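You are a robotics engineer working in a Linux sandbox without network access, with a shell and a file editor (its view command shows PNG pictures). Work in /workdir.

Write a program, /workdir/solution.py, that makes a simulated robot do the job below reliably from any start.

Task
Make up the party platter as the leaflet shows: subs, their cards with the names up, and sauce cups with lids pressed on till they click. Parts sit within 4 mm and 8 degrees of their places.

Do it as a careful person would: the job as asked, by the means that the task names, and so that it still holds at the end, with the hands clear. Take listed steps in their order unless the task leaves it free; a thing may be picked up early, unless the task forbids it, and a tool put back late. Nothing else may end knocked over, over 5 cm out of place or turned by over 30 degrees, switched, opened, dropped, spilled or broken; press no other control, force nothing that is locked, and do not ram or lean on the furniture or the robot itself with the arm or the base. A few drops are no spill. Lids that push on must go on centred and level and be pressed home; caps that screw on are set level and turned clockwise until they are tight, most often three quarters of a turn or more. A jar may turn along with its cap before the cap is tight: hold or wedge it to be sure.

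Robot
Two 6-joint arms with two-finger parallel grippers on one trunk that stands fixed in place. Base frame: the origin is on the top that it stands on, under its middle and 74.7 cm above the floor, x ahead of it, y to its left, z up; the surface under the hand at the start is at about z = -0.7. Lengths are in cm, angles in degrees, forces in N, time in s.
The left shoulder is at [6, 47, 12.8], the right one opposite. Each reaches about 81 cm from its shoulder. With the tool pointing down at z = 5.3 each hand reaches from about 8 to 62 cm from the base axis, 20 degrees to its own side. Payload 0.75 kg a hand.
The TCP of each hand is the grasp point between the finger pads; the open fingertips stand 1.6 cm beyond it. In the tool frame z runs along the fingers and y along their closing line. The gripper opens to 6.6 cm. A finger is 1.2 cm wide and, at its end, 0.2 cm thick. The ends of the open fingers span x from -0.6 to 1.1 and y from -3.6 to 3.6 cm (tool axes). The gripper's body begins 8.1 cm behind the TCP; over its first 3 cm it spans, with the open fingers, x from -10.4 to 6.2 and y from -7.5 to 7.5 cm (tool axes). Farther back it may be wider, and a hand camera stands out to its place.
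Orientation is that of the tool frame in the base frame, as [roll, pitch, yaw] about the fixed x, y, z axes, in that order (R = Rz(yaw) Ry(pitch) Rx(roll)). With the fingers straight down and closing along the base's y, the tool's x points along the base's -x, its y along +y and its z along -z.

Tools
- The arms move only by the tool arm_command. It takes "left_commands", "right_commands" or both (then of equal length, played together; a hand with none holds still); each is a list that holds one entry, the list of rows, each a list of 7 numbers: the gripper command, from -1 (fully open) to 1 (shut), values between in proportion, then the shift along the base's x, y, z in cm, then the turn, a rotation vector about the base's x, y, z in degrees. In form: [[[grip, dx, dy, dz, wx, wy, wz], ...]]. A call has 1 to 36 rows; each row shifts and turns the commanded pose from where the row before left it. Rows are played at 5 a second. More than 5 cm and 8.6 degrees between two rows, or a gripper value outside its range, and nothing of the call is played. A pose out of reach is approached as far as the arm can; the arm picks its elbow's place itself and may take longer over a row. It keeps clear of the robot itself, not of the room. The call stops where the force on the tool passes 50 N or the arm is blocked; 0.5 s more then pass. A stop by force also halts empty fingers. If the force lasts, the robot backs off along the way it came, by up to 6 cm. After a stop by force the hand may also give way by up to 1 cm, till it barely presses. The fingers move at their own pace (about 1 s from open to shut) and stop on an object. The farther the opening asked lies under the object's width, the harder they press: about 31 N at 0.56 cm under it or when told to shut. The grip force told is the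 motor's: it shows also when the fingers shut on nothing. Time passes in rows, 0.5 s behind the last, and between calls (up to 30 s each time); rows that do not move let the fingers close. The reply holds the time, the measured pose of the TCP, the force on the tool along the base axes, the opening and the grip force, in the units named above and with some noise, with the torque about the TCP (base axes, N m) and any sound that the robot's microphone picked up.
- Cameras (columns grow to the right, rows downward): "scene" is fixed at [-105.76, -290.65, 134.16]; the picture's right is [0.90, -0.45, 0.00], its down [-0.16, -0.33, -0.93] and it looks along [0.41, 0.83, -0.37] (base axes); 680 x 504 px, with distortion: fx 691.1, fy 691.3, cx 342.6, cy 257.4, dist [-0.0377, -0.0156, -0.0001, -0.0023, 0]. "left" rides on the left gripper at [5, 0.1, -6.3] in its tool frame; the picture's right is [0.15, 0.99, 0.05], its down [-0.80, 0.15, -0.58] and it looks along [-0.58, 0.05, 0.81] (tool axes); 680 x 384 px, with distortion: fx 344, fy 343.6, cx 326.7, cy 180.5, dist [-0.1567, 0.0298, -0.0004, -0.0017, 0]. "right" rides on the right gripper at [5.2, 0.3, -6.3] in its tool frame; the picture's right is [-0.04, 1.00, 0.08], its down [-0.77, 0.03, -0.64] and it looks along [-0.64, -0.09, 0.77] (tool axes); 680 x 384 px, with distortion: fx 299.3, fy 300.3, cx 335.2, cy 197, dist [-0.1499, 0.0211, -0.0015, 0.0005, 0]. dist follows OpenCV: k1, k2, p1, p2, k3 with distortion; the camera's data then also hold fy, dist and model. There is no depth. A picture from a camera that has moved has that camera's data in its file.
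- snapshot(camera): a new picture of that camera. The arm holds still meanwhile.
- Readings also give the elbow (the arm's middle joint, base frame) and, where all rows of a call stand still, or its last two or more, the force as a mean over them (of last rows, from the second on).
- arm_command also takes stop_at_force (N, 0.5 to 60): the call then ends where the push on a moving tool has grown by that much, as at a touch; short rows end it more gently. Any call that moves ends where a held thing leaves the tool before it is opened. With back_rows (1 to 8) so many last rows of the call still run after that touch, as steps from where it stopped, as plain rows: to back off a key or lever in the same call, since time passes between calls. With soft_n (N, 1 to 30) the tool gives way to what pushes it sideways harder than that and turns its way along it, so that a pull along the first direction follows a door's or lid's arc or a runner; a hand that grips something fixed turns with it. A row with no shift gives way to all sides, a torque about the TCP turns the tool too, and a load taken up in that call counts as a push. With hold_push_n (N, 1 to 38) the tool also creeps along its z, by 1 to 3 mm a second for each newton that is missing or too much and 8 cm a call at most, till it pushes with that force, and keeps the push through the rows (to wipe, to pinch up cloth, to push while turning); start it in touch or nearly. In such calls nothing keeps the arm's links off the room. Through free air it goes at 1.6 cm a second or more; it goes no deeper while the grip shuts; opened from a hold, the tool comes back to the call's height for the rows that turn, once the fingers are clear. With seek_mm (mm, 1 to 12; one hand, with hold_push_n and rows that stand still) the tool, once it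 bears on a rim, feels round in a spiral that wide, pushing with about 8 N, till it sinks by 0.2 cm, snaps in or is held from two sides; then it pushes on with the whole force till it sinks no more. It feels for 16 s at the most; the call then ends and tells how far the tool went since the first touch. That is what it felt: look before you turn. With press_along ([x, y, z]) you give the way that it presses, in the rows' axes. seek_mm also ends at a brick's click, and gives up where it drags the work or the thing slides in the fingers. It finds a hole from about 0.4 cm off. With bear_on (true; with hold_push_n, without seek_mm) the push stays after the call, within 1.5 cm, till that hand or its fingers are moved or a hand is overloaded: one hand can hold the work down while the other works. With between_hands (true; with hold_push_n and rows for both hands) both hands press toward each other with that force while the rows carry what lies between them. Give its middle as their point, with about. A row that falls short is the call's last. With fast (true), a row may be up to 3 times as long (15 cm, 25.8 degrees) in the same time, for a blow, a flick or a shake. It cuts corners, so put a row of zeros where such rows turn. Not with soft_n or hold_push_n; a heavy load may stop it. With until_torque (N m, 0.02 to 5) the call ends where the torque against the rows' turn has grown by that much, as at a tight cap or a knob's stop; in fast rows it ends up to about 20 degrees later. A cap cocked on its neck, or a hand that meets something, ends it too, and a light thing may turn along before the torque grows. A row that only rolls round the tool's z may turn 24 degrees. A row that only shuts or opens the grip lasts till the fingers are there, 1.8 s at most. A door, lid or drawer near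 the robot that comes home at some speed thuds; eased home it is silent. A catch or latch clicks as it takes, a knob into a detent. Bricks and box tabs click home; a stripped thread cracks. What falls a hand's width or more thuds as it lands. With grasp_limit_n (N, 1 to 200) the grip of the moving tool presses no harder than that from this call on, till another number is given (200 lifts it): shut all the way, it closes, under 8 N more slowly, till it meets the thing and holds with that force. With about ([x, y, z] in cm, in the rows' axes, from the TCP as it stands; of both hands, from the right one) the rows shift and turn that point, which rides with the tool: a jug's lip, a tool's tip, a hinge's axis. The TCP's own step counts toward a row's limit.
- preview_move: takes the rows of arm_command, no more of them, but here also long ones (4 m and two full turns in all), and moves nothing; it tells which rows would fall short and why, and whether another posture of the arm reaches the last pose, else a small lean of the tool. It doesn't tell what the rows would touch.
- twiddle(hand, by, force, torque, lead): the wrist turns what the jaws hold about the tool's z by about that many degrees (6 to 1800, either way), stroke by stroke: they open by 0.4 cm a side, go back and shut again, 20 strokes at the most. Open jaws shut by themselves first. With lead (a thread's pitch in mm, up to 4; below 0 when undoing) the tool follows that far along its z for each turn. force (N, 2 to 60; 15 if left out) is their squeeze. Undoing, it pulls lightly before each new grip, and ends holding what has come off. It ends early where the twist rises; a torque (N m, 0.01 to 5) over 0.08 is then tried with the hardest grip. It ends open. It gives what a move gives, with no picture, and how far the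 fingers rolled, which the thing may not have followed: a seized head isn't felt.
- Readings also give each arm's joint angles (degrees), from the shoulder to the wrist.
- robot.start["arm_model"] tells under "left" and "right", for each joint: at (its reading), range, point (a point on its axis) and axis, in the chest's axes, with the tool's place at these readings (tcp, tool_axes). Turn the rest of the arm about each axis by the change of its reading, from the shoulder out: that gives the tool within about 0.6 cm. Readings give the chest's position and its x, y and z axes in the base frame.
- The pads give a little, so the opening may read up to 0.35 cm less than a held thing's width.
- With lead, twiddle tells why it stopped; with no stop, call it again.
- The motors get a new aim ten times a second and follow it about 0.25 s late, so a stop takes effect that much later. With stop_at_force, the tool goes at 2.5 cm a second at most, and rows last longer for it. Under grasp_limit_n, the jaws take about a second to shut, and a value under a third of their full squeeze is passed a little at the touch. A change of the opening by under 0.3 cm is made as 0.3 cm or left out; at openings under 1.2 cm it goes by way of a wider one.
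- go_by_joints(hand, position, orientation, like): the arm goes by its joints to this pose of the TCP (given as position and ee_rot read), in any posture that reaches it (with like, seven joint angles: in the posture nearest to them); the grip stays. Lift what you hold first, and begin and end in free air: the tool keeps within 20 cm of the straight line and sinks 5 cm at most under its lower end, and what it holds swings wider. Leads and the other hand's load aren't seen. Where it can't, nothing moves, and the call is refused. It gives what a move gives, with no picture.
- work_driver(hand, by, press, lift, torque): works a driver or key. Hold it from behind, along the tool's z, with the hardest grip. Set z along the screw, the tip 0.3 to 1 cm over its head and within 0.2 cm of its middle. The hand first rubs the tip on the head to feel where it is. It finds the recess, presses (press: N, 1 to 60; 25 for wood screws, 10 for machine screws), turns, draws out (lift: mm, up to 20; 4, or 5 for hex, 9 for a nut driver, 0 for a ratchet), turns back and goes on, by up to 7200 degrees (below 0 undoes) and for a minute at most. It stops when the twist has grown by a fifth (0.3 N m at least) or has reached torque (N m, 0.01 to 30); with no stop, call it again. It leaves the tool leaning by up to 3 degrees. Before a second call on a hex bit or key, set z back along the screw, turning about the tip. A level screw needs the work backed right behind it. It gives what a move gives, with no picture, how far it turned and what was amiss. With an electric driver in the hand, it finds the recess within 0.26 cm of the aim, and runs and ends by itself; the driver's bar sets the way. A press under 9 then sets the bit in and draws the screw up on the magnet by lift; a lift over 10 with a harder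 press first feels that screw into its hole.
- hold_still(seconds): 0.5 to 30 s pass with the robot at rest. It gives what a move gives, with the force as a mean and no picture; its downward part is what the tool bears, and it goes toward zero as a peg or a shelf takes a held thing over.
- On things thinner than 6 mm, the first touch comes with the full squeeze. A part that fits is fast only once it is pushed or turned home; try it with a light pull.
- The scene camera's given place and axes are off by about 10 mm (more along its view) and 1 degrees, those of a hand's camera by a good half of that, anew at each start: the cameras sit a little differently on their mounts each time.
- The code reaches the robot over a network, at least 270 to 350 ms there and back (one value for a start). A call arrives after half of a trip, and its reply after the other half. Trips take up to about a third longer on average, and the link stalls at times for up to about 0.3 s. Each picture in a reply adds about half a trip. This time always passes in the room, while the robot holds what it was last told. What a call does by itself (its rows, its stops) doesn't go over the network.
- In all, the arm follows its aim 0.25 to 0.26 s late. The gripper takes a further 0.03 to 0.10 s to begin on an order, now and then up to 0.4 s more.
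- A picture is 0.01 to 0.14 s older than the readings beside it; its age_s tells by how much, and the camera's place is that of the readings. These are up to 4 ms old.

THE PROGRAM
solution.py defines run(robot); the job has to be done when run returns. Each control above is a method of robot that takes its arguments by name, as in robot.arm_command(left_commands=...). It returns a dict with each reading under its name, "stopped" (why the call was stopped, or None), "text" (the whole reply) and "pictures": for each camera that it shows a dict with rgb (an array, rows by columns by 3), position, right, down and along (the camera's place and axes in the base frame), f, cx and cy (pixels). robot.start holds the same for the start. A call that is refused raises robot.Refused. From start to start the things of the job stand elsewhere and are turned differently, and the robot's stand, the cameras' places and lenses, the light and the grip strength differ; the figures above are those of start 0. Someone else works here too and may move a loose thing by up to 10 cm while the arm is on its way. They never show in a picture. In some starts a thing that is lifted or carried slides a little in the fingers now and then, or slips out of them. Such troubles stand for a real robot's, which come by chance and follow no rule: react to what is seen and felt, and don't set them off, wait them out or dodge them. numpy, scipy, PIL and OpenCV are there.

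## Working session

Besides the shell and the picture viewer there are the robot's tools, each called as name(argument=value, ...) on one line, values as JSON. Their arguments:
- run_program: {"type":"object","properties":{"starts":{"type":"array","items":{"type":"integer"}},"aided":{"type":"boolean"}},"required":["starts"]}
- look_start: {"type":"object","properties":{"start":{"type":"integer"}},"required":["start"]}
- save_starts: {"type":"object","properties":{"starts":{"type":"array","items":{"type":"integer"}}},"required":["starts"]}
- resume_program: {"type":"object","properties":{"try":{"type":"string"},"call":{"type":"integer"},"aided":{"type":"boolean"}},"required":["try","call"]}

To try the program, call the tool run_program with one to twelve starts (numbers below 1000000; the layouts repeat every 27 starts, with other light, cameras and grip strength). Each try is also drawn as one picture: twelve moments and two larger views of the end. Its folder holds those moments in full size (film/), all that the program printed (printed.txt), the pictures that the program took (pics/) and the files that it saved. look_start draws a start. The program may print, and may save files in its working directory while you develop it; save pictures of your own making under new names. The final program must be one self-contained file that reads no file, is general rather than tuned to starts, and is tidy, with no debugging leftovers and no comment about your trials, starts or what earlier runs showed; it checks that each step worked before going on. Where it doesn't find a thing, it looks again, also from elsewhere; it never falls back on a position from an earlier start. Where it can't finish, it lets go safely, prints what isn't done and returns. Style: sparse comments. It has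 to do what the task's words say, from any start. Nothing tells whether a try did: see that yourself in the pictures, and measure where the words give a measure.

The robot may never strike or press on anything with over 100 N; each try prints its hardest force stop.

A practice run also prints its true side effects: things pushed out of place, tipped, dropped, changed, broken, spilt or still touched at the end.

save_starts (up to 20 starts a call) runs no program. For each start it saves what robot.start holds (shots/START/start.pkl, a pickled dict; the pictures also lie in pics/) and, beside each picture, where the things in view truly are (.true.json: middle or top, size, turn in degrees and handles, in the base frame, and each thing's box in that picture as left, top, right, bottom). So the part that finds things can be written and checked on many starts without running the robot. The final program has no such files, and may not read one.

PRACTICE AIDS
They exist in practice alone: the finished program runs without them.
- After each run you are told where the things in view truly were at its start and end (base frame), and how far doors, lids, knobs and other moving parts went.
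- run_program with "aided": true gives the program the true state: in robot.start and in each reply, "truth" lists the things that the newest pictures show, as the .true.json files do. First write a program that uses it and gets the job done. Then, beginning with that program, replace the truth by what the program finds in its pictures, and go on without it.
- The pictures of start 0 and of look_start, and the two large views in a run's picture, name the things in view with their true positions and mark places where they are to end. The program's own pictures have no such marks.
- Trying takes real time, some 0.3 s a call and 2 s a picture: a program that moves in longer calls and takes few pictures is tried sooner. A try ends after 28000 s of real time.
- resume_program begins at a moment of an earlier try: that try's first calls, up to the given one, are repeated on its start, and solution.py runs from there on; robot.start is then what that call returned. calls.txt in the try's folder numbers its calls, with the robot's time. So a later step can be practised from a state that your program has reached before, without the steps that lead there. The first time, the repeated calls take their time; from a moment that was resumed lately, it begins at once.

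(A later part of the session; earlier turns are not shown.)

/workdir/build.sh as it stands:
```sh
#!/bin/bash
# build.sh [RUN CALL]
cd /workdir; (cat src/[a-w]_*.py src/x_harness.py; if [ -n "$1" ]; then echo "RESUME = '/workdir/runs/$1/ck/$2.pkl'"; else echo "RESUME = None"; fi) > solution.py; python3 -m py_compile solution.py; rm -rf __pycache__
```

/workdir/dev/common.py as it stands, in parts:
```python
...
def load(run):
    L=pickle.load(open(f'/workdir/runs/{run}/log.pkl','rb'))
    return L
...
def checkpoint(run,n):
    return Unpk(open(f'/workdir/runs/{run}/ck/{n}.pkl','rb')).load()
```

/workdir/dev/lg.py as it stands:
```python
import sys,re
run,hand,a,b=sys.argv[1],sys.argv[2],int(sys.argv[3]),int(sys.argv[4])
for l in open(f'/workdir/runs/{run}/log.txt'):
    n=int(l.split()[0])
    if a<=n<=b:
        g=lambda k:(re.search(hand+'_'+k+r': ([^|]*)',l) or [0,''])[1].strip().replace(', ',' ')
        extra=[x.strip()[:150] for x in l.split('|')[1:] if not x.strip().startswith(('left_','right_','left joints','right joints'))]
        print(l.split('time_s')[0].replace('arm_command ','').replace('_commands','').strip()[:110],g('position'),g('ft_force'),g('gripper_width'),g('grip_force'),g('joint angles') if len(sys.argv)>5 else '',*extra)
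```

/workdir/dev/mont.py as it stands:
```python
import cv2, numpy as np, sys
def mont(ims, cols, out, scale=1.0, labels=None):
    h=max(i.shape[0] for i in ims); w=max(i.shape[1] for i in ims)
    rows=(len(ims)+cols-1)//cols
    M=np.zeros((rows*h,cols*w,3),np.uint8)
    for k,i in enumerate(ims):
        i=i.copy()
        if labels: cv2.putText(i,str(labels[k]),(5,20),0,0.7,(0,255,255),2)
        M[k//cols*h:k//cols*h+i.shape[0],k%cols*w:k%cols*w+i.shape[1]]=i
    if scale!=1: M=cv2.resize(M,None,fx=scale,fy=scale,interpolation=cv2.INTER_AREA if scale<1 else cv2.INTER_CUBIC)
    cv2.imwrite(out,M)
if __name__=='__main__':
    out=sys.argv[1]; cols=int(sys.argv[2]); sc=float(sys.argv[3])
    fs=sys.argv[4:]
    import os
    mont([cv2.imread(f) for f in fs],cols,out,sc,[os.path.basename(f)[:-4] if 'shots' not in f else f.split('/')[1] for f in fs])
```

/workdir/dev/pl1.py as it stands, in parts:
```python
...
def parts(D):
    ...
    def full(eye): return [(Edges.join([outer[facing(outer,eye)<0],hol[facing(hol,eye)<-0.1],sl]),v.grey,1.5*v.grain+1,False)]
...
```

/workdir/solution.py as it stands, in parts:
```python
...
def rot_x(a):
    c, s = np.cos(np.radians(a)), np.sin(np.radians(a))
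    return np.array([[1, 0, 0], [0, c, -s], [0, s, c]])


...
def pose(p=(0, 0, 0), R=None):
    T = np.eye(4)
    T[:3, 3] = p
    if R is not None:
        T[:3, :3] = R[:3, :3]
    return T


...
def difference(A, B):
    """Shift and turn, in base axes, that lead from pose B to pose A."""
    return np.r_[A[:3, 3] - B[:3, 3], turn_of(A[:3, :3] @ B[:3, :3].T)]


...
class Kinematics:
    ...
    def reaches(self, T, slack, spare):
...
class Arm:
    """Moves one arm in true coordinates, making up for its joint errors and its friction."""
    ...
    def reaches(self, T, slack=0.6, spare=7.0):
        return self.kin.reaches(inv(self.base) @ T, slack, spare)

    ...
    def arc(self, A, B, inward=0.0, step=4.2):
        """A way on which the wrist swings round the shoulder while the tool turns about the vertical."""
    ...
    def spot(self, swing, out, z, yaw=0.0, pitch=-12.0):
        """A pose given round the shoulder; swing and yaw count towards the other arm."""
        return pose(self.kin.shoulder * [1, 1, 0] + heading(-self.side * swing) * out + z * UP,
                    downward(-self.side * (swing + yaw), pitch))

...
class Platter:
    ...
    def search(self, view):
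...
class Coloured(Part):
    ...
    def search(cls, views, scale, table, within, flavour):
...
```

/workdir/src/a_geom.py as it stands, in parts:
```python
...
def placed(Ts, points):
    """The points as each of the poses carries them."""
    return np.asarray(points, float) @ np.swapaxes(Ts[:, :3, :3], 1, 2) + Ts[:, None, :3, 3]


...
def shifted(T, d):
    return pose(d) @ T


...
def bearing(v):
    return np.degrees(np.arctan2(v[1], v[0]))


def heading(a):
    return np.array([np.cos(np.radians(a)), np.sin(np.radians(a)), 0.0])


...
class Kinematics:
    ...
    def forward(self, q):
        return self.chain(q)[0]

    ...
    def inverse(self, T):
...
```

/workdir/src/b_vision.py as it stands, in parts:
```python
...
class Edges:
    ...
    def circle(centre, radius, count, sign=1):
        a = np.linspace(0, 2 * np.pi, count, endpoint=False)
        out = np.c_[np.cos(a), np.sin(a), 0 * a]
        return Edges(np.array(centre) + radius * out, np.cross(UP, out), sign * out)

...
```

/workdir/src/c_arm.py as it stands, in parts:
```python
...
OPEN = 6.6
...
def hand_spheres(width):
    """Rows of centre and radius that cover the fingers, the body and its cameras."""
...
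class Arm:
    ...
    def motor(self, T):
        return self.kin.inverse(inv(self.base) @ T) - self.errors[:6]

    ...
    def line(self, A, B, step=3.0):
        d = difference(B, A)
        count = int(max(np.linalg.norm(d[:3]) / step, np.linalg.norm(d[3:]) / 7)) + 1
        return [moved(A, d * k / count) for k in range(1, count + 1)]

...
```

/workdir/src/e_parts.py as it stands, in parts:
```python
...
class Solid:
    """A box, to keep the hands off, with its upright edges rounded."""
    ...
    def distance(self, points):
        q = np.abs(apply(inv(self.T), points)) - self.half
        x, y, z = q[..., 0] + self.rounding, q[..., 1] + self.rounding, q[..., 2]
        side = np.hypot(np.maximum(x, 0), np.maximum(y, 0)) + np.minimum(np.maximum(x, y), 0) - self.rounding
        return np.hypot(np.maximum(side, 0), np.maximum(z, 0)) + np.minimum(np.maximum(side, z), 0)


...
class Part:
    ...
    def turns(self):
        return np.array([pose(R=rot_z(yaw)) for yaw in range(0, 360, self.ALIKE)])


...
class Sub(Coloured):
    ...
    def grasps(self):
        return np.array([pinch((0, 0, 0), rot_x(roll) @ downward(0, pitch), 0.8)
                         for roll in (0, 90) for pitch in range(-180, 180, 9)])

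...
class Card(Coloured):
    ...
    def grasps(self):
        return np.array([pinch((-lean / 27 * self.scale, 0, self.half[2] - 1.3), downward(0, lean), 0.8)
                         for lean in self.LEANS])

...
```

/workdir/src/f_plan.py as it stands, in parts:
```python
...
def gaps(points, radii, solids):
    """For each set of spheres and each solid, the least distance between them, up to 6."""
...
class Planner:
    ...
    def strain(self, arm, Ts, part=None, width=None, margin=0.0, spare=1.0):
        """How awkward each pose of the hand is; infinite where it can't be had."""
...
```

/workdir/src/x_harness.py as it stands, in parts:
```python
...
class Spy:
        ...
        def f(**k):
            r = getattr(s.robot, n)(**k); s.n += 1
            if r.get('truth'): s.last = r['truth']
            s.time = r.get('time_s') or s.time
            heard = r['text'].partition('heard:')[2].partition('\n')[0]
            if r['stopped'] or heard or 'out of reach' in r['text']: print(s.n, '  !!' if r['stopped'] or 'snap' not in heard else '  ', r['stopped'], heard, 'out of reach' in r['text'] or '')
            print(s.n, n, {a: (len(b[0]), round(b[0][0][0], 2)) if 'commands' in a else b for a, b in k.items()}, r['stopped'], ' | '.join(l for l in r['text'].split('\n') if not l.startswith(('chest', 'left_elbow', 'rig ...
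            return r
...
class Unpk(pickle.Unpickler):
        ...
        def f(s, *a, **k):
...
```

View /tmp/m.png

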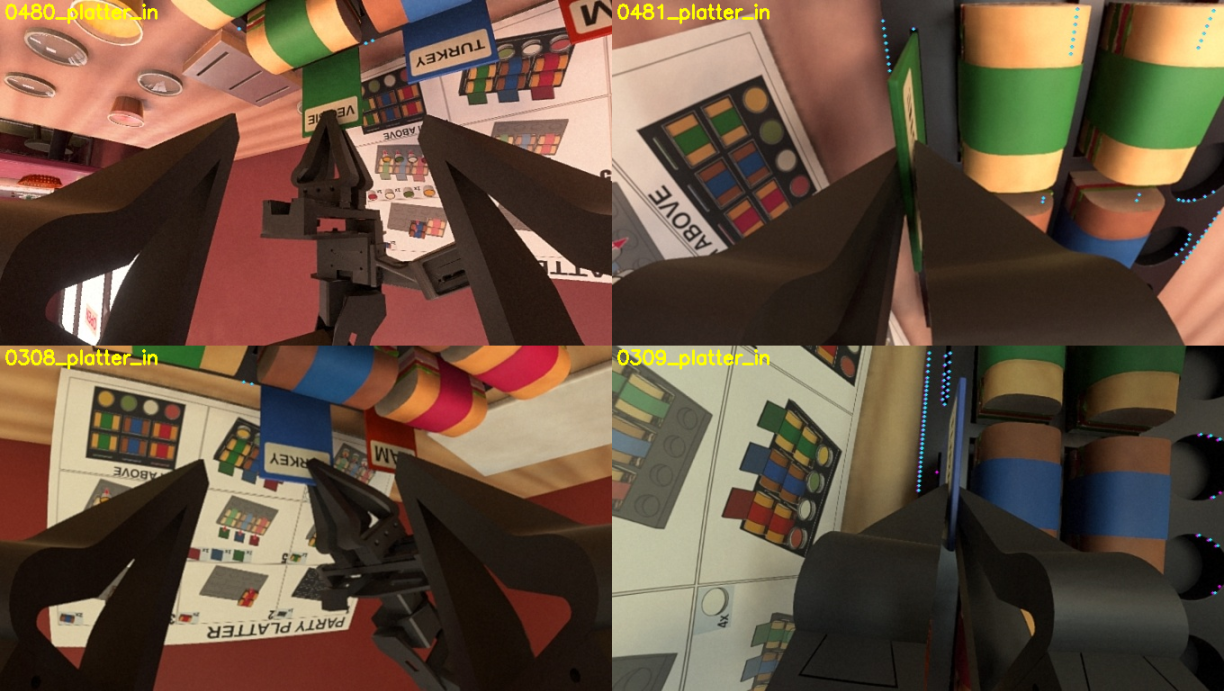

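```bash
cd /workdir && grep make_leg runs/028_start4/out.txt | tail -13 | cut -c1-140; python3 dev/lg.py 028_start4 left 219 241 j | sed 's/head pan, tilt: [^]]*]//' | grep -v snapshot | cut -c1-330 | grep -B1 -i reach; ls dev | tr '\n' ' '; grep -l preview_move runs/*/solution.py
```

```text
175 make_leg == turkey sub left cost 1.7 last True at [56.4  33.39  1.56] lean 8 t 359.2
211 make_leg == turkey sub left cost 1.4 last True at [20.44 37.3   1.67] lean 3 t 431.5
221 make_leg == turkey sub left cost 1.5 last True at [20.44 37.3   1.66] lean 4 t 458.6
230 make_leg == turkey sub left cost 2.3 last True at [20.47 37.33  1.68] lean 12 t 477.4
240 make_leg == turkey sub left cost 2.4 last True at [20.43 37.31  1.72] lean 11 t 498.4
246 make_leg == turkey sub left cost 2.7 last True at [20.49 37.35  1.69] lean 17 t 513.1
256 make_leg == turkey sub left cost 2.6 last True at [20.42 37.31  1.81] lean 9 t 534.2
257 make_leg == turkey sub left cost 2.6 last True at [20.42 37.31  1.81] lean 9 t 536.6
266 make_leg == turkey sub left cost 2.7 last True at [20.48 37.33  1.7 ] lean 17 t 554.7
272 make_leg == turkey sub left cost 2.7 last True at [20.44 37.36  1.79] lean 18 t 567.8
282 make_leg == turkey sub left cost 2.5 last True at [20.44 37.3   1.72] lean 11 t 589.4
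292 make_leg == turkey sub left cost 2.7 last True at [20.46 37.33  1.74] lean 18 t 610.8
293 make_leg == turkey sub left cost 2.7 last True at [20.46 37.33  1.74] lean 18 t 613.3
220 {'left': (3, -1.0)} None [19.65 37.45 7.17] [-1.0 0.4 0.5] 6.59 0.1 [31.6 -23.8 0.0 145.3 3.1 65.2 -82.9]
221 {'left': (12, -1.0)} None [19.57 37.5 6.1] [0.0 -0.2 1.6] 6.59 0.1 [31.6 -22.7 0.0 146.9 3.1 62.2 -82.9] left hand out of reach, approached as far as the arm can: row 4 (row 4: the arm would meet the robot's body; short by 0.5 cm and 0.0 degrees)
--
229 {'left': (3, -1.0)} None [19.98 37.87 7.12] [1.3 -0.3 -1.3] 6.59 0.0 [33.8 -21.2 0.0 143.7 -0.6 67.0 101.4]
230 {'left': (11, -1.0)} None [19.89 37.96 5.32] [0.1 -0.9 2.2] 6.59 0.1 [33.8 -19.0 0.0 146.0 -0.6 62.3 101.5] left hand out of reach, approached as far as the arm can: row 5 (row 5: the arm would meet the robot's body; short by 0.5 cm and 0.0 degrees)
--
239 {'left': (3, -1.0)} None [19.45 36.89 7.11] [-3.0 2.1 -1.2] 6.59 0.0 [43.6 -19.4 0.0 142.7 -6.1 68.4 -66.9]
240 {'left': (12, -1.0)} None [19.54 37.21 4.72] [1.0 -0.5 1.7] 6.59 0.0 [42.7 -16.1 0.0 145.6 -6.5 62.2 -67.0] left hand out of reach, approached as far as the arm can: row 6 (row 6: the arm would meet the robot's body; short by 0.3 cm and 0.0 degrees)
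cal.pkl chk.py col1.py common.py cover.py crops.py det1.py e1.py ed.py fg1.py fg2.py fits2.pkl lay.py leaf1.py leaf2.py lg.py mont.py ortho.py ov.py pl1.py pl2.py pl3.py pl4.py plan1.py replay.py sag.py sag2.py shape.py shape2.py stock.py sub1.py sub2.py sub3.py sum.sh t.py t1.py t2.py runs/027_start6/solution.py
```

```bash
cd /workdir && sed -n '/^def EXP/,$p' runs/027_start6/solution.py; cut -c1-260 runs/027_start6/out.txt | head -24; grep preview runs/027_start6/log.txt | head -2 | cut -c1-700
```

```text
def EXP(job, steps, spy):
    import re
    arm = job.arms[0]; L = []
    def rows(path, A):
        out = []
        for B in path: out.append([-1, *map(float, difference(B, A))]); A = B
        return out
    for target, swing in (('base', 40), ('base', -10), ('trunk', 0)):
      for z, yaw, pitch in ((1, 0, 0), (4, 0, 0), (8, 0, 0), (13, 0, 0), (4, 45, 0), (4, 90, 0), (8, 90, 0), (8, -70, 0), (4, 135, 0), (4, 0, -25), (8, 60, -20), (4, 0, 20)):
        if target == 'base':
            path = [arm.spot(swing, out, z, yaw, pitch) for out in [28] + list(np.arange(22, 8, -0.6))]
        else:
            path = [pose((out, 2, z), downward(-yaw, pitch)) for out in [28] + list(np.arange(20, 4, -0.7))]
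        lead = arm.arc(arm.aim, path[0])[::-4][::-1]
        r = spy.robot.preview_move(left_commands=[rows(lead + path, arm.aim)])
        m = re.search(r'row (\d+): ([^;]*)', r['text'])
        if not m: print(target, z, yaw, pitch, r['text'][:100]); continue
        T = (lead + path)[int(m[1]) - 1]; P, R = arm.spheres(T[None])
        g = gaps(P, R, job.robot_solids()[:4])[0]; k = (job.robot_solids()[g.argmin()].distance(P[0]) - R).argmin()
        print(target, swing, z, yaw, pitch, m[2][-20:], round(np.hypot(*(T[:2, 3] - (arm.kin.shoulder[:2] if target == 'base' else 0))), 1), g.round(1), k, arm.kin.inverse(T).round()[1:3])
    sub = min((p for p in job.parts if isinstance(p, Sub)), key=lambda p: np.linalg.norm(p.at - (32, 33, 3)))
    leg = job.route(sub, job.platter.T @ steps[0][0].T); arm = leg.arm
    Sub.SQUEEZE = 2
    job.pick(arm, sub, leg.grasp, job.look_at(sub.at, 15, None, arm))
    T = arm.T
    for f in (2, 3, 4.5, 6, 8, 12, 200):
        arm.jaws(0, f); print(f, arm.width, arm.reply['left_grip_force'])
        if f < 4:
            arm.follow([shifted(T, (0, 4 * (k % 4 > 1), 4 * (k % 2))) for k in range(9)]); job.check_hold(arm, [arm.look()])
    arm.glide(shifted(T, -2.4 * UP), 0.5); job.release(arm); job.confirm(sub, [arm.look()]); job.park(arm); spy.last = []
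base 40 1 0 0 eet the robot's body 16.6 [6.  6.  1.7 1.2] 34 [-18. 156.]
base 40 4 0 0 eet the robot's body 12.4 [ 6.   6.   2.3 -3. ] 34 [-35. 159.]
base 40 8 0 0 eet the robot's body 11.8 [ 6.   6.   6.  -1.3] 34 [-43. 154.]
base 13 0 0 every row is in reach
base 40 4 45 0 eet the robot's body 16.6 [6.  6.  2.3 2.3] 29 [-24. 153.]
base 40 4 90 0 eet the robot's body 16.6 [6.  6.  2.3 0.5] 24 [-24. 153.]
base 40 8 90 0 eet the robot's body 15.4 [6.  6.  6.  0.3] 24 [-33. 149.]
base 40 8 -70 0 eet the robot's body 15.4 [6.  6.  6.  0.3] 33 [-33. 149.]
base 40 4 135 0 eet the robot's body 16.6 [6.  6.  2.9 0.9] 35 [-24. 153.]
base 40 4 0 -25 eet the robot's body 11.8 [6.  6.  2.4 0.3] 34 [-13. 148.]
base 40 8 60 -20 eet the robot's body 14.8 [6.  6.  6.  1.5] 17 [-23. 145.]
base 40 4 0 20 eet the robot's body 14.8 [ 6.   6.   2.3 -3. ] 34 [-48. 167.]
base -10 1 0 0 eet the robot's body 16.6 [6.  6.  4.1 1.2] 34 [-18. 156.]
base -10 4 0 0 eet the robot's body 13.0 [ 6.   6.   2.5 -2.4] 34 [-34. 158.]
base -10 8 0 0 eet the robot's body 11.8 [ 6.   6.   6.  -1.3] 34 [-43. 154.]
base 13 0 0 every row is in reach
base -10 4 45 0 eet the robot's body 15.4 [6.  6.  3.1 1.2] 29 [-27. 155.]
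base -10 4 90 0 eet the robot's body 16.6 [6.  6.  3.3 0.5] 24 [-24. 153.]
base -10 8 90 0 eet the robot's body 15.4 [6.  6.  6.  0.3] 24 [-33. 149.]
base -10 8 -70 0 eet the robot's body 15.4 [6.  6.  6.  0.3] 33 [-33. 149.]
base -10 4 135 0 eet the robot's body 16.6 [6.  6.  3.8 0.9] 35 [-24. 153.]
base -10 4 0 -25 eet the robot's body 12.4 [6.  6.  2.5 0.9] 34 [-12. 147.]
base -10 8 60 -20 eet the robot's body 14.2 [6.  6.  6.  0.9] 17 [-24. 146.]
base -10 4 0 20 eet the robot's body 14.8 [ 6.   6.   3.8 -3. ] 34 [-48. 167.]
```

```bash
cd /workdir && ./build.sh && cat >> solution.py <<'E'
def run(robot):
    import re
    arm = Arm(robot, 'left'); rng = np.random.default_rng(0); L = []
    def rows(path, A):
        out = []
        for B in path: out.append([-1, *map(float, difference(B, A))]); A = B
        return out
    for k in range(500):
        swing, z, yaw = rng.uniform(-40, 100), rng.choice([0.8, 2.5, 4, 6, 8, 11]), rng.uniform(-180, 180)
        pitch, roll = rng.uniform(-35, 35) * (k % 3 > 0), rng.uniform(-15, 15) * (k % 2)
        path = [arm.spot(swing, out, z, yaw, pitch) @ pose(R=rot_x(roll)) for out in [30] + list(np.arange(23, 9, -0.5))]
        if not arm.kin.reaches(path[0], 0.5, 5): continue
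        lead = arm.arc(arm.aim, path[0]); lead = lead[::-(len(lead) // 6 + 1)][::-1]
        r = robot.preview_move(left_commands=[rows((lead + path)[:36], arm.aim)])
        m = re.search(r'row (\d+): ([^;]*); short by ([\d.]+)', r['text'])
        L.append((swing, z, yaw, pitch, roll, m and (lead + path)[int(m[1]) - 1], m and m[2], m and int(m[1]) - 1 - len(lead), m and float(m[3])))
    pickle.dump(L, open('prev.pkl', 'wb'))
E
```

```text
(no output)
```

run_program(starts=[4], aided=true)

```text
start 4: the program ran to its end; ended at 190 s after 471 calls; force stops 0; side effects: none; picture: runs/029_start4/film.png
truly, at the start (base frame, cm): party platter middle [40.7, -1.1, 0.0], turned 92.0 degrees; ham sub middle [17.3, 23.9, 1.7], turned 143.0 degrees; ham sub middle [45.4, 26.5, 2.9], turned -179.0 degrees; ham card middle [42.8, -29.5, 3.5], turned 102.0 degrees; turkey sub middle [19.3, 37.4, 1.7], turned 65.0 degrees; turkey sub middle [55.2, 33.4, 1.7], turned 17.0 degrees; turkey card middle [52.1, -27.5, 3.5], turned 102.0 degrees; veggie sub middle [35.3, 35.3, 2.9], turned 53.0 degrees; veggie sub middle [35.2, 23.1, 2.9], turned 13.0 degrees; veggie card middle [47.5, -28.5, 3.5], turned 102.0 degrees; marinara sauce cup middle [12.1, -12.7, 0.9], turned -24.0 degrees; garlic sauce cup middle [62.4, -33.4, 0.9], turned 101.0 degrees; pesto sauce cup middle [27.7, -36.4, 0.9], turned 118.0 degrees; sauce lid middle [29.0, -50.0, -0.4], turned -92.0 degrees; sauce lid middle [50.8, -47.3, -0.4], turned 46.0 degrees; sauce lid middle [25.2, -23.7, -0.4], turned -110.0 degrees
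truly, at the end (base frame, cm): party platter middle [40.7, -1.1, 0.0], turned 92.0 degrees; ham sub middle [17.3, 23.9, 1.7], turned 143.0 degrees; ham sub middle [45.4, 26.5, 2.9], turned -179.0 degrees; ham card middle [42.8, -29.5, 3.5], turned 102.0 degrees; turkey sub middle [19.3, 37.4, 1.7], turned 65.0 degrees; turkey sub middle [55.2, 33.4, 1.7], turned 17.0 degrees; turkey card middle [52.1, -27.5, 3.5], turned 102.0 degrees; veggie sub middle [35.3, 35.3, 2.9], turned 53.0 degrees; veggie sub middle [35.2, 23.1, 2.9], turned 13.0 degrees; veggie card middle [47.5, -28.5, 3.5], turned 102.0 degrees; marinara sauce cup middle [12.1, -12.7, 0.9], turned -24.0 degrees; garlic sauce cup middle [62.4, -33.4, 0.9], turned 101.0 degrees; pesto sauce cup middle [27.7, -36.4, 0.9], turned 118.0 degrees; sauce lid middle [29.0, -50.0, -0.4], turned -92.0 degrees; sauce lid middle [50.8, -47.3, -0.4], turned 46.0 degrees; sauce lid middle [25.2, -23.7, -0.4], turned -110.0 degrees
```

```bash
cd /workdir/dev && cat > t3.py <<'E'
from common import *
from collections import Counter
L=pickle.load(open('../runs/029_start4/prev.pkl','rb')); print(Counter(l[6] for l in L))
job,_,_=checkpoint('028_start4',211); arm=job.arms[0]; sh=arm.kin.shoulder
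B=[l for l in L if l[6] and 'body' in l[6] and l[7]>1]; print(len(B))
im=np.full((2*330,3*400,3),255,np.uint8)
for k,z in enumerate([0.8,2.5,4,6,8,11]):
    ox,oy=k%3*400+20,k//3*330
    for r in range(10,24,2): cv2.line(im,(ox,oy+320-(r-9)*22),(ox+360,oy+320-(r-9)*22),(220,)*3); cv2.putText(im,str(r),(ox-20,oy+324-(r-9)*22),0,.4,0)
    cv2.putText(im,f'z {z}',(ox+150,oy+20),0,.5,0)
    for l in B:
        if l[1]==z:
            T=l[5]; b=T[:3,3]-8*T[:3,2]; r=np.hypot(*(b-sh)[:2]); lean=-T[:3,2]@heading(bearing(b-sh))
            c=(0,0,0) if abs(lean)<.08 else (0,0,255) if lean>0 else (255,0,0)
            cv2.circle(im,(int(ox+180+l[2]),int(oy+320-(r-9)*22)),2+int(abs(lean)*8),c,-1)
cv2.imwrite('/tmp/m.png',im)
E
python3 t3.py
```

```text
Counter({"the arm would meet the robot's body": 442, None: 29})
432
```

View /tmp/m.png

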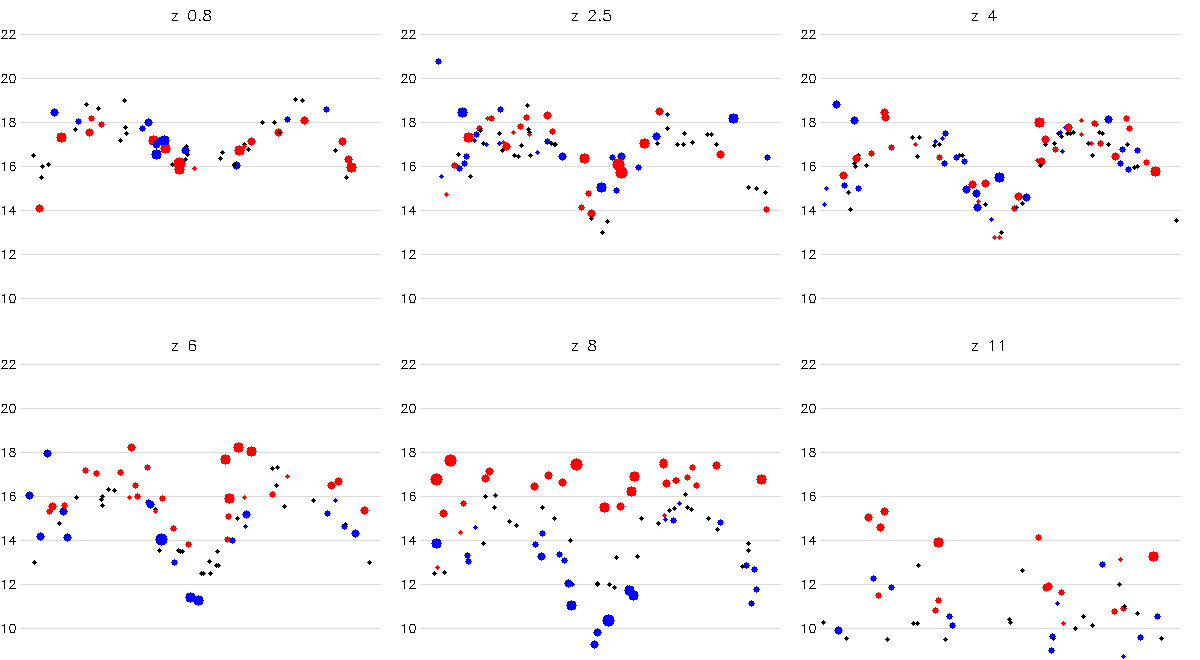

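```bash
cd /workdir/dev && cat > t4.py <<'E'
from common import *
from scipy.optimize import least_squares
L=pickle.load(open('../runs/029_start4/prev.pkl','rb'))
job,_,_=checkpoint('028_start4',211); arm=job.arms[0]; sh=arm.kin.shoulder
B=[l for l in L if l[6] and 'body' in l[6] and l[7]>1]
Ts=np.array([shifted(l[5],heading(bearing(l[5][:3,3]-sh))*min(l[8],.6)) for l in B]); S=hand_spheres(OPEN); P=placed(Ts,S[:,:3]); R=S[:,3]
def g(x,full=False):
    sol=[Solid(pose(sh*[1,1,0]),(x[0],x[0],x[1]),x[0]),Solid(pose(sh*[1,1,0]),(x[2],x[2],x[3]),x[2])]
    d=np.array([s.distance(P)-R for s in sol])
    return d if full else d.min((0,2))-x[4]
for x0 in ([7,15,10,1,1],[6,12,9,3,2],[8,16,11,0,0.3]):
    r=least_squares(g,x0,loss='soft_l1',f_scale=.3); print(r.x,np.percentile(g(r.x),[0,2,10,50,90,98,100]))
x=[7.5,14.5,10,1,0]; print(np.percentile(g(x),[0,2,10,50,90,98,100]))
for k in np.argsort(-g(x))[:8]: print(np.round(B[k][:5]),g(x)[k].round(1),np.unravel_index(g(x,1)[:,k].argmin(),(2,len(R))),arm.kin.inverse(Ts[k]).round())
p=job.parts[[np.linalg.norm(p.at-(20.4,37.3,1.7))<2 for p in job.parts].index(True)]
G=(p.T@p.turns()[:,None]@p.grasps()).reshape(-1,4,4); G=G[G[:,2,2]<-.7]
M=np.array([arm.kin.forward(q) for q in arm.motor(G)]); P=placed(M,S[:,:3]); print(g(x).round(1))
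E
python3 t4.py
```

```text
[14.07 16.7  18.17 15.58 -6.98] [-2.14 -1.4  -0.79  0.02  0.59  0.81  1.32]
[12.15 12.07 13.85 10.85 -2.6 ] [-2.21 -1.28 -0.76 -0.01  0.58  0.79  1.53]
[13.96 12.41 21.62  3.06 -3.11] [-2.29 -1.29 -0.66 -0.    0.67  1.04  1.7 ]
[-4.08 -2.83 -1.57  1.55  3.32  3.98  4.43]
[ 48.   8. 161.  30.  -2.] 4.4 (np.int64(0), np.int64(3)) [-38. -13. 140.  -7.  82. 173.]
[ 37.   6.  38. -34.  -0.] 4.4 (np.int64(0), np.int64(1)) [-53.  -6. 139.  12.  79.  16.]
[ 44.   1. 126. -15.  -7.] 4.3 (np.int64(0), np.int64(24)) [-53. -16. 157.  21.  28. 100.]
[-29.   6.  26. -30.   0.] 4.2 (np.int64(0), np.int64(34)) [ 18.  -9. 141.   8.  77.  12.]
[ 37.   6.  52. -33.   0.] 4.1 (np.int64(0), np.int64(17)) [-58.  -8. 141.  17.  76.  23.]
[  41.    8. -164.   33.   -0.] 4.1 (np.int64(0), np.int64(2)) [ -48.  -11.  139.    5.   84. -173.]
[-17.   4. 127.  23.  -3.] 4.1 (np.int64(1), np.int64(3)) [ 36. -11. 145. -17.  64. 155.]
[  88.    8. -150.   34.  -12.] 4.0 (np.int64(0), np.int64(2)) [ -92.   -8.  137.    3.   86. -159.]
[2.  1.7 1.6 1.4 1.4 1.7 2.1 2.7 3.  3.1 3.1 3.  2.9 2.4 1.9 1.5 1.4 1.5 1.7 1.9]
```

```bash
cd /workdir/dev && grep trunk ../runs/027_start6/out.txt | cut -c1-120; ls /tmp/stock | wc -l; cat > t5.py <<'E'
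from common import *
for n in sorted(int(f[:-4]) for f in os.listdir('/tmp/stock')):
    j=pickle.load(open(f'/tmp/stock/{n}.pkl','rb')); j.failed_at=[]
    for p in j.parts:
        for arm in j.arms:
            r=np.hypot(*(p.at-arm.kin.shoulder)[:2])
            if r<22:
                G=(p.T@p.turns()[:,None]@p.grasps()).reshape(-1,4,4); G=G[G[:,2,2]<-.7]; G=G[j.strain(arm,G,p,p.opening)<10]
                if len(G)==0: print(n,p,r,'none'); continue
                M=np.array([arm.kin.forward(q) for q in arm.motor(G)]); S=hand_spheres(p.opening)
                g=gaps(placed(M,S[:,:3]),S[:,3],[Solid(pose(arm.kin.shoulder*[1,1,0]),(10.85,10.85,15.5),10.85)])[:,0]
                print(n,p,p.at,round(r,1),len(G),np.percentile(g,[0,50,100]).round(1))
E
python3 t5.py
```

```text
trunk 0 1 0 0 eet the robot's body 8.3 [ 0.5 -2.2  6.   6. ] 34 [28. 93.]
trunk 0 4 0 0 eet the robot's body 7.0 [ 0.2 -3.2  6.   6. ] 34 [25. 91.]
trunk 0 8 0 0 eet the robot's body 5.7 [ 1.4 -3.8  6.   6. ] 34 [22. 88.]
trunk 13 0 0 every row is in reach
trunk 0 4 45 0 eet the robot's body 9.0 [-0.6 -1.2  6.   6. ] 29 [25. 91.]
trunk 0 4 90 0 eet the robot's body 9.0 [-0.6 -2.6  6.   6. ] 24 [25. 91.]
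trunk 0 8 90 0 eet the robot's body 7.7 [ 1.4 -3.8  6.   6. ] 24 [22. 88.]
trunk 0 8 -70 0 eet the robot's body 7.0 [ 1.4 -2.1  6.   6. ] 16 [22. 88.]
trunk 0 4 135 0 eet the robot's body 7.0 [-0.4 -3.   6.   6. ] 36 [25. 91.]
trunk 0 4 0 -25 eet the robot's body 6.3 [-0.8 -0.6  6.   6. ] 1 [28. 90.]
trunk 0 8 60 -20 eet the robot's body 7.0 [ 1.5 -2.3  6.   6. ] 17 [35. 69.]
trunk 0 4 0 20 eet the robot's body 10.4 [ 2.3 -4.6  6.   6. ] 39 [26. 92.]
27
0 veggie sub [24.04 35.04  2.87] 21.6 21 [0.3 2.6 6. ]
0 garlic cup [ 20.02 -34.78   0.97] 18.6 143 [-3.4  1.4  6. ]
0 sauce lid [ 25.92 -48.67  -0.38] 20.0 148 [-3.3  2.1  6. ]
1 turkey sub [23.72 43.11  3.43] 18.1 12 [-0.7  1.6  3.4]
1 pesto cup [ 14.85 -30.52   1.51] 18.7 153 [-2.4  1.5  6. ]
2 honey mustard cup [ 18.37 -50.53   1.02] 12.9 6 [-0.5  0.3  0.9]
2 marinara cup [ 11.6  -27.48   1.07] 20.3 184 [-2.9  2.7  6. ]
2 garlic cup [ 25.93 -43.71   0.97] 20.2 170 [-3.6  2.3  6. ]
3 ham sub [15.95 35.1   2.36] 15.5 4 [0.7 1.1 1.5]
3 sauce lid [ 18.38 -37.05   0.2 ] 15.9 41 [-1.8  1.6  4.7]
3 sauce lid [ 10.74 -27.51   0.21] 20.1 146 [-2.5  2.3  6. ]
4 turkey sub [20.47 37.3   1.64] 17.4 11 [-2.  -1.3  0.1]
4 honey mustard cup [ 11.93 -30.07   0.94] 17.9 119 [-2.6  0.8  4.9]
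5 garlic cup [  7.68 -28.84   1.43] 18.2 135 [-2.5  1.   5.8]
5 sauce lid [ 23.26 -39.26   0.06] 18.9 122 [-3.5  1.   6. ]
5 sauce lid [ 21.17 -53.2    0.05] 16.4 35 [-1.9  1.   4.6]
6 ham sub [19.78 32.11  3.12] 20.3 8 [-2.3  5.   6. ]
6 garlic cup [ 17.03 -31.82   1.16] 18.7 160 [-3.2  1.1  5.9]
7 ham sub [21.28 31.86  3.28] 21.5 14 [-1.7  4.5  6. ]
7 marinara cup [ 17.46 -28.78   1.48] 21.5 197 [-2.7  3.9  6. ]
7 sauce lid [ 21.54 -50.06   0.13] 15.8 34 [-2.5  1.6  4.6]
8 ham sub [16.6  30.07  2.9 ] 20.0 10 [-3.   2.9  6. ]
8 sauce lid [  9.98 -29.74   0.35] 17.7 104 [-2.5  1.2  6. ]
11 marinara cup [ 26.05 -44.73   1.43] 20.2 176 [-3.2  2.8  6. ]
12 veggie sub [15.09 28.36  1.5 ] 20.8 11 [-2.2  2.7  6. ]
12 sauce lid [ 22.62 -37.61  -0.47] 19.1 127 [-2.6  1.1  6. ]
13 sauce lid [ 26.23 -50.72  -0.25] 20.6 137 [-2.8  2.2  6. ]
14 veggie sub [19.97 33.62  2.  ] 19.3 13 [-0.8  1.5  4.2]
14 sauce lid [ 16.34 -35.06  -0.14] 15.8 37 [-2.2  0.8  4. ]
15 ham sub [20.51 34.22  2.81] 19.3 9 [-2.8  3.2  6. ]
15 turkey sub [25.25 52.54  3.24] 20.0 7 [-0.1  1.4  4.1]
15 sauce lid [  9.38 -26.84  -0.  ] 20.4 150 [-2.9  2.7  6. ]
16 sauce lid [ 19.97 -46.08  -0.11] 14.0 12 [-0.2  1.2  2.8]
17 ham sub [21.41 35.06  2.92] 19.5 13 [-3.1  3.8  6. ]
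17 garlic cup [ 22.18 -43.98   1.01] 16.5 66 [-1.7  1.5  4.4]
18 ham sub [24.73 41.58  3.12] 19.5 6 [-2.1  3.1  6. ]
18 veggie sub 15.91585392321532 none
19 turkey sub [20.36 41.75  2.08] 15.3 1 [-0.4 -0.4 -0.4]
19 pesto cup [  4.31 -29.61   1.38] 17.5 107 [-2.5  0.9  4.8]
21 sauce lid [ 11.1  -28.77  -0.29] 18.9 131 [-2.4  1.3  6. ]
22 turkey sub [27.08 43.85  2.63] 21.3 6 [2.5 5.6 6. ]
22 sauce lid [ 17.92 -30.14  -0.41] 20.6 151 [-2.5  2.9  6. ]
24 sauce lid [ 23.01 -44.52  -0.12] 17.2 71 [-3.3  1.6  6. ]
25 marinara cup [ 10.72 -29.61   1.01] 18.0 129 [-3.6  1.1  5.8]
25 sauce lid [ 20.09 -49.08  -0.24] 14.2 14 [-0.   1.   2.7]
26 veggie sub [20.51 33.77  3.08] 19.6 18 [-2.  -0.   4.1]
26 marinara cup [ 15.08 -35.64   1.09] 14.6 20 [-0.   0.8  2.3]
26 sauce lid [ 20.39 -58.22  -0.27] 18.2 70 [-2.4  0.4  5.8]
27 veggie sub [24.08 35.01  2.91] 21.7 22 [0.4 2.8 6. ]
27 garlic cup [ 19.97 -34.78   1.02] 18.6 143 [-3.4  1.4  6. ]
27 sauce lid [ 25.88 -48.68  -0.36] 19.9 145 [-2.4  2.1  6. ]
77 marinara cup [  7.81 -25.63   1.53] 21.5 193 [-2.3  3.2  6. ]
77 garlic cup [ 19.49 -55.7    1.44] 16.0 53 [-1.5  1.   3.6]
77 sauce lid [ 23.98 -40.84   0.1 ] 19.0 120 [-2.5  1.1  6. ]
91 veggie sub [23.06 41.99  2.45] 17.8 2 [0.5 1.  1.4]
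91 marinara cup [ 25.85 -44.27   1.35] 20.0 177 [-2.8  1.8  6. ]
91 sauce lid [  7.09 -26.29   0.09] 20.7 152 [-3.1  2.3  6. ]
```

```bash
cd /workdir && grep -B11 -A3 "sits askew" runs/028_start5/out.txt | cut -c1-150; echo; grep -B8 -A5 "show in the hand" runs/028_start2/out.txt | cut -c1-150; echo;  grep -B5 -A16 "^121 " runs/028_start2/out.txt | cut -c1-150
```

```text
115     confirm ham sub r 2 40 1.0 [ 0.   -0.03 -0.06 -0.23  4.79  0.2 ] | err [-0.01 -0.08  0.23] yaw 0 tilt 1/0
120       move 9 [-0.01 -0.04 -0.24  0.12  0.18 -0.1 ] F [ 1. 11. -1.] 
128     platter_in  r 7 132 1.0 [0.05 0.04 0.05 0.05 0.09 0.16] | err [0.05 0.04 0.05] yaw 0 tilt 0/0
128     platter_in  l 7 223 0.99 [-0.1   0.05  0.02 -0.02 -0.02 -0.03] | err [-0.1   0.05  0.02] yaw 0 tilt 0/0
128     check_hold ham sub r 1 83 0.98 [-0.01 -0.13 -0.05 -0.53 -0.26 -0.15] | err [-0.05  0.14  0.14] yaw 0 tilt 1/0
133       move 4 [ 0.1   0.18  0.25  0.39 -0.19  0.04] F [1. 2. 1.] 
134       move 4 [ 0.17  0.14  0.3   0.42 -0.37 -0.17] F [1. 2. 1.] 
134 release w 4.84
138     platter_in  r 7 246 1.0 [-0.01  0.06  0.04  0.05 -0.09  0.12] | err [-0.01  0.06  0.04] yaw 0 tilt 0/0
138     platter_in  l 7 215 0.97 [-0.1   0.04  0.02 -0.02 -0.04 -0.04] | err [-0.1   0.04  0.02] yaw 0 tilt 0/0
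138     confirm ham sub r 1 77 0.99 [ 0.21  0.2   0.08 -0.29 -1.34  0.14] | err [-0.06  0.19  0.23] yaw 0 tilt 1/0
Trying again: the ham sub sits askew
138 make_leg == ham sub left cost 1.4 last True at [40.05  5.48  2.71] lean 1 t 266.9
141     confirm ham sub l 1 32 1.0 [-0.11 -0.05  0.01  0.21  1.33 -0.28] | err [-0.18  0.14  0.25] yaw 0 tilt 0/0
143     confirm ham sub l 2 58 0.81 [ 0.08 -0.02 -0.15 -1.41  1.24 -0.16] | err [-0.09  0.13  0.1 ] yaw 0 tilt 2/0

581     confirm pesto cup r 1 89 0.93 [ 0.08 -0.11  0.02 -0.12  0.52  0.  ] | err [-0.11  0.03  0.13] yaw 0 tilt 1/0
581 make_leg == honey mustard cup right cost 3.1 last True at [ 18.37 -50.51   1.08] lean 36 t 1197.3
584     confirm honey mustard cup r 1 48 1.0 [-0.02  0.05 -0.02 -0.17  0.11  0.  ] | err [-0.13  0.11  0.06] yaw 0 tilt 0/0
587     confirm honey mustard cup r 1 96 1.0 [-0.02 -0.01 -0.02 -0.29  0.19  0.  ] | err [-0.15  0.1   0.04] yaw 0 tilt 0/0
592       move 6 [ 0.03 -0.    0.    0.01 -0.09  0.01] F [ 1. -0.  2.] 
600     platter_in  r 7 84 1.0 [ 0.01  0.13  0.03 -0.07  0.37  0.16] | err [0.02 0.03 0.03] yaw -1 tilt 0/0
600     platter_in  l 7 21 0.7 [-0.04  0.1   0.04 -0.09  0.36  0.2 ] | err [-0.02  0.01  0.04] yaw -1 tilt 0/0
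600     check_hold honey mustard cup r 9 29 0.3 [-0.45 -0.21 -0.66 -6.58 12.78  0.  ] | err [ 0.12  0.29 -1.23] yaw 0 tilt 14/41
Trying again: the honey mustard cup doesn't show in the hand
603       move 6 [-0.14  0.06  0.3   0.19 -0.23  0.26] F [ 1. -0.  5.] 
604 make_leg == honey mustard cup right cost 0.5 last True at [14.87 -8.93  1.31] lean 0 t 1261.5
606     confirm honey mustard cup r 2 0 0.0 [0. 0. 0. 0. 0. 0.] | err [3.08 1.95 0.31] yaw -0 tilt 0/0
606 find_again 
610 make_leg == honey mustard cup right cost 0.5 last True at [ 11.76 -10.8    1.07] lean 0 t 1274.8

scale 0.989 17 parts
109 make_leg == ham sub left cost 1.4 last True at [40.65 27.44  2.98] lean 9 t 163.6
111     confirm ham sub l 1 42 1.0 [ 0.03  0.04  0.08  1.67 -0.91  0.1 ] | err [0.2  0.06 0.16] yaw -1 tilt 2/0
113     confirm ham sub l 1 78 0.97 [ 0.03 -0.04 -0.09  0.55 -1.3   0.24] | err [0.23 0.01 0.07] yaw -0 tilt 3/0
118       move 9 [-0.03 -0.11  0.1  -0.15 -0.14  0.13] F [ 1. -1.  3.] 
121   !! stopped in row 6 (left hand): the held thing left the tool; the commanded pose is now the measured one  
Trying again: stopped in row 6 (left hand): the held thing left the tool; the commanded pose is now the measured one
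123       move 7 [-0.   -0.16 -0.05 -0.03 -0.21 -0.37] F [1. 0. 2.] 
124 make_leg == ham sub left cost 1.4 last True at [37.55 41.84  1.93] lean 9 t 225.3
126     confirm ham sub l 1 40 1.0 [ 0.03 -0.04 -0.01  0.75 -0.73  0.4 ] | err [ 0.2  -0.12  0.12] yaw -0 tilt 1/0
128     confirm ham sub l 1 78 1.0 [ 0.03  0.01 -0.11 -1.16 -0.64 -0.13] | err [ 0.23 -0.11  0.01] yaw -0 tilt 2/0
133       move 9 [ 0.06 -0.06  0.07 -0.1  -0.05 -0.13] F [1. 0. 2.] 
136       move OFF 25 [-0.4  -0.24 -0.77  0.31  0.3  -0.48] F [-0. -1.  0.] 
137       move OFF 1 [ 0.41 -0.14  0.82 -0.52 -0.47  0.07] F [-1.  1. -2.] 
140     platter_in  l 7 115 0.9 [0.01 0.   0.03 0.06 0.09 0.02] | err [0.   0.   0.03] yaw -0 tilt 0/0
140     platter_in  r 7 214 0.99 [-0.08  0.03  0.03  0.05  0.09  0.07] | err [-0.08  0.03  0.03] yaw -0 tilt 0/0
140     check_hold ham sub l 1 82 0.93 [ 0.    0.02 -0.03  0.26 -1.01 -0.79] | err [-0.03 -0.1  -0.03] yaw -0 tilt 2/2
145       move 3 [ 0.12 -0.05  0.32 -0.18 -0.11  0.15] F [-0.  1.  1.] 
146       move 4 [ 0.11 -0.   -0.12 -0.21 -0.22  0.01] F [ 5. -6.  2.] 
146 release w 4.87
150     platter_in  l 7 261 0.86 [-0.01  0.01  0.04  0.06  0.07  0.03] | err [-0.01  0.01  0.04] yaw -0 tilt 0/0
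150     platter_in  r 7 192 0.98 [-0.08  0.04  0.04  0.03  0.12  0.09] | err [-0.08  0.04  0.04] yaw -0 tilt 0/0
```

```bash
cd /workdir && python3 dev/lg.py 028_start2 right 592 604 j | sed 's/head pan, tilt: [^]]*]//' | grep -v snapshot | cut -c1-200; python3 dev/mont.py /tmp/m.png 2 0.9 runs/028_start2/ov/0587_confirm.jpg runs/028_start2/ov/0{599,600}_check_hold.jpg runs/028_start2/ov/0153_confirm.jpg; grep -A4 "^150 make" runs/028_start2/out.txt | cut -c1-150
```

```text
592 {'right': (8, -1.0)} None [18.96 -51.04 1.96] [1.2 -1.5 2.5] 6.58 0.1 [-14.3 0.9 0.0 142.3 -2.2 69.9 -5.9]
593 {'right': (4, 1.0), 'grasp_limit_n': 4.5} None [18.89 -51.01 1.88] [0.1 -0.1 0.7] 4.93 4.3 [-14.3 1.2 0.0 142.3 -2.2 69.9 -5.9]
594 {'right': (5, 1.0)} None [18.91 -51.04 4.21] [-0.3 -0.3 -4.9] 4.93 4.7 [-14.3 -3.1 0.0 140.8 -2.2 75.7 -6.0]
595 {'right': (36, 1.0)} None [23.99 -21.32 6.95] [-0.3 1.0 1.9] 4.93 4.1 [68.5 -13.2 0.0 146.4 -56.0 26.3 -101.1]
596 {'right': (5, 1.0)} None [23.98 -21.25 5.14] [0.1 0.1 2.9] 4.93 4.1 [68.5 -9.5 0.0 147.5 -63.9 23.9 -92.3]
597 {'right': (3, 1.0)} None [23.96 -21.12 5.22] [1.1 1.5 -1.4] 4.93 4.3 [68.4 -9.6 0.0 147.5 -64.4 23.5 -92.4]
598 {'left': (26, -1.0)} None [23.97 -21.11 5.23] [1.0 0.8 -2.6] 4.93 3.9 [68.4 -9.6 0.0 147.5 -64.6 23.5 -92.4]
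601 {'left': (26, -1.0)} None [23.97 -21.11 5.23] [0.8 1.1 -1.2] 4.93 4.0 [68.4 -9.6 0.0 147.5 -64.6 23.5 -92.4]
602 {'right': (18, 1.0)} None [13.68 -8.23 3.53] [1.2 0.9 2.6] 4.93 4.2 [94.6 11.2 0.0 125.0 -57.3 39.8 -77.9]
603 {'right': (8, 1.0)} None [13.67 -8.12 2.31] [0.0 0.3 6.2] 4.92 4.3 [94.5 13.1 0.0 125.4 -59.9 38.4 -75.1]
604 {'right': (1, -1.0)} None [13.57 -8.16 2.1] [0.1 0.4 2.1] 6.6 0.0 [94.6 13.3 0.0 125.5 -59.8 38.0 -75.1]
150 make_leg == ham sub left cost 1.1 last True at [49.5  41.84  1.82] lean 3 t 277.7
153     confirm ham sub l 2 0 0.0 [0. 0. 0. 0. 0. 0.] | err [ 9.42 14.02 -1.08] yaw -10 tilt 3/0
153 find_again 
157 make_leg == ham sub left cost 1.1 last True at [40.31 27.91  3.06] lean 1 t 296.7
159     confirm ham sub l 1 40 1.0 [-0.08 -0.05  0.03  1.    0.04 -0.03] | err [0.14 0.04 0.19] yaw -0 tilt 2/0
```

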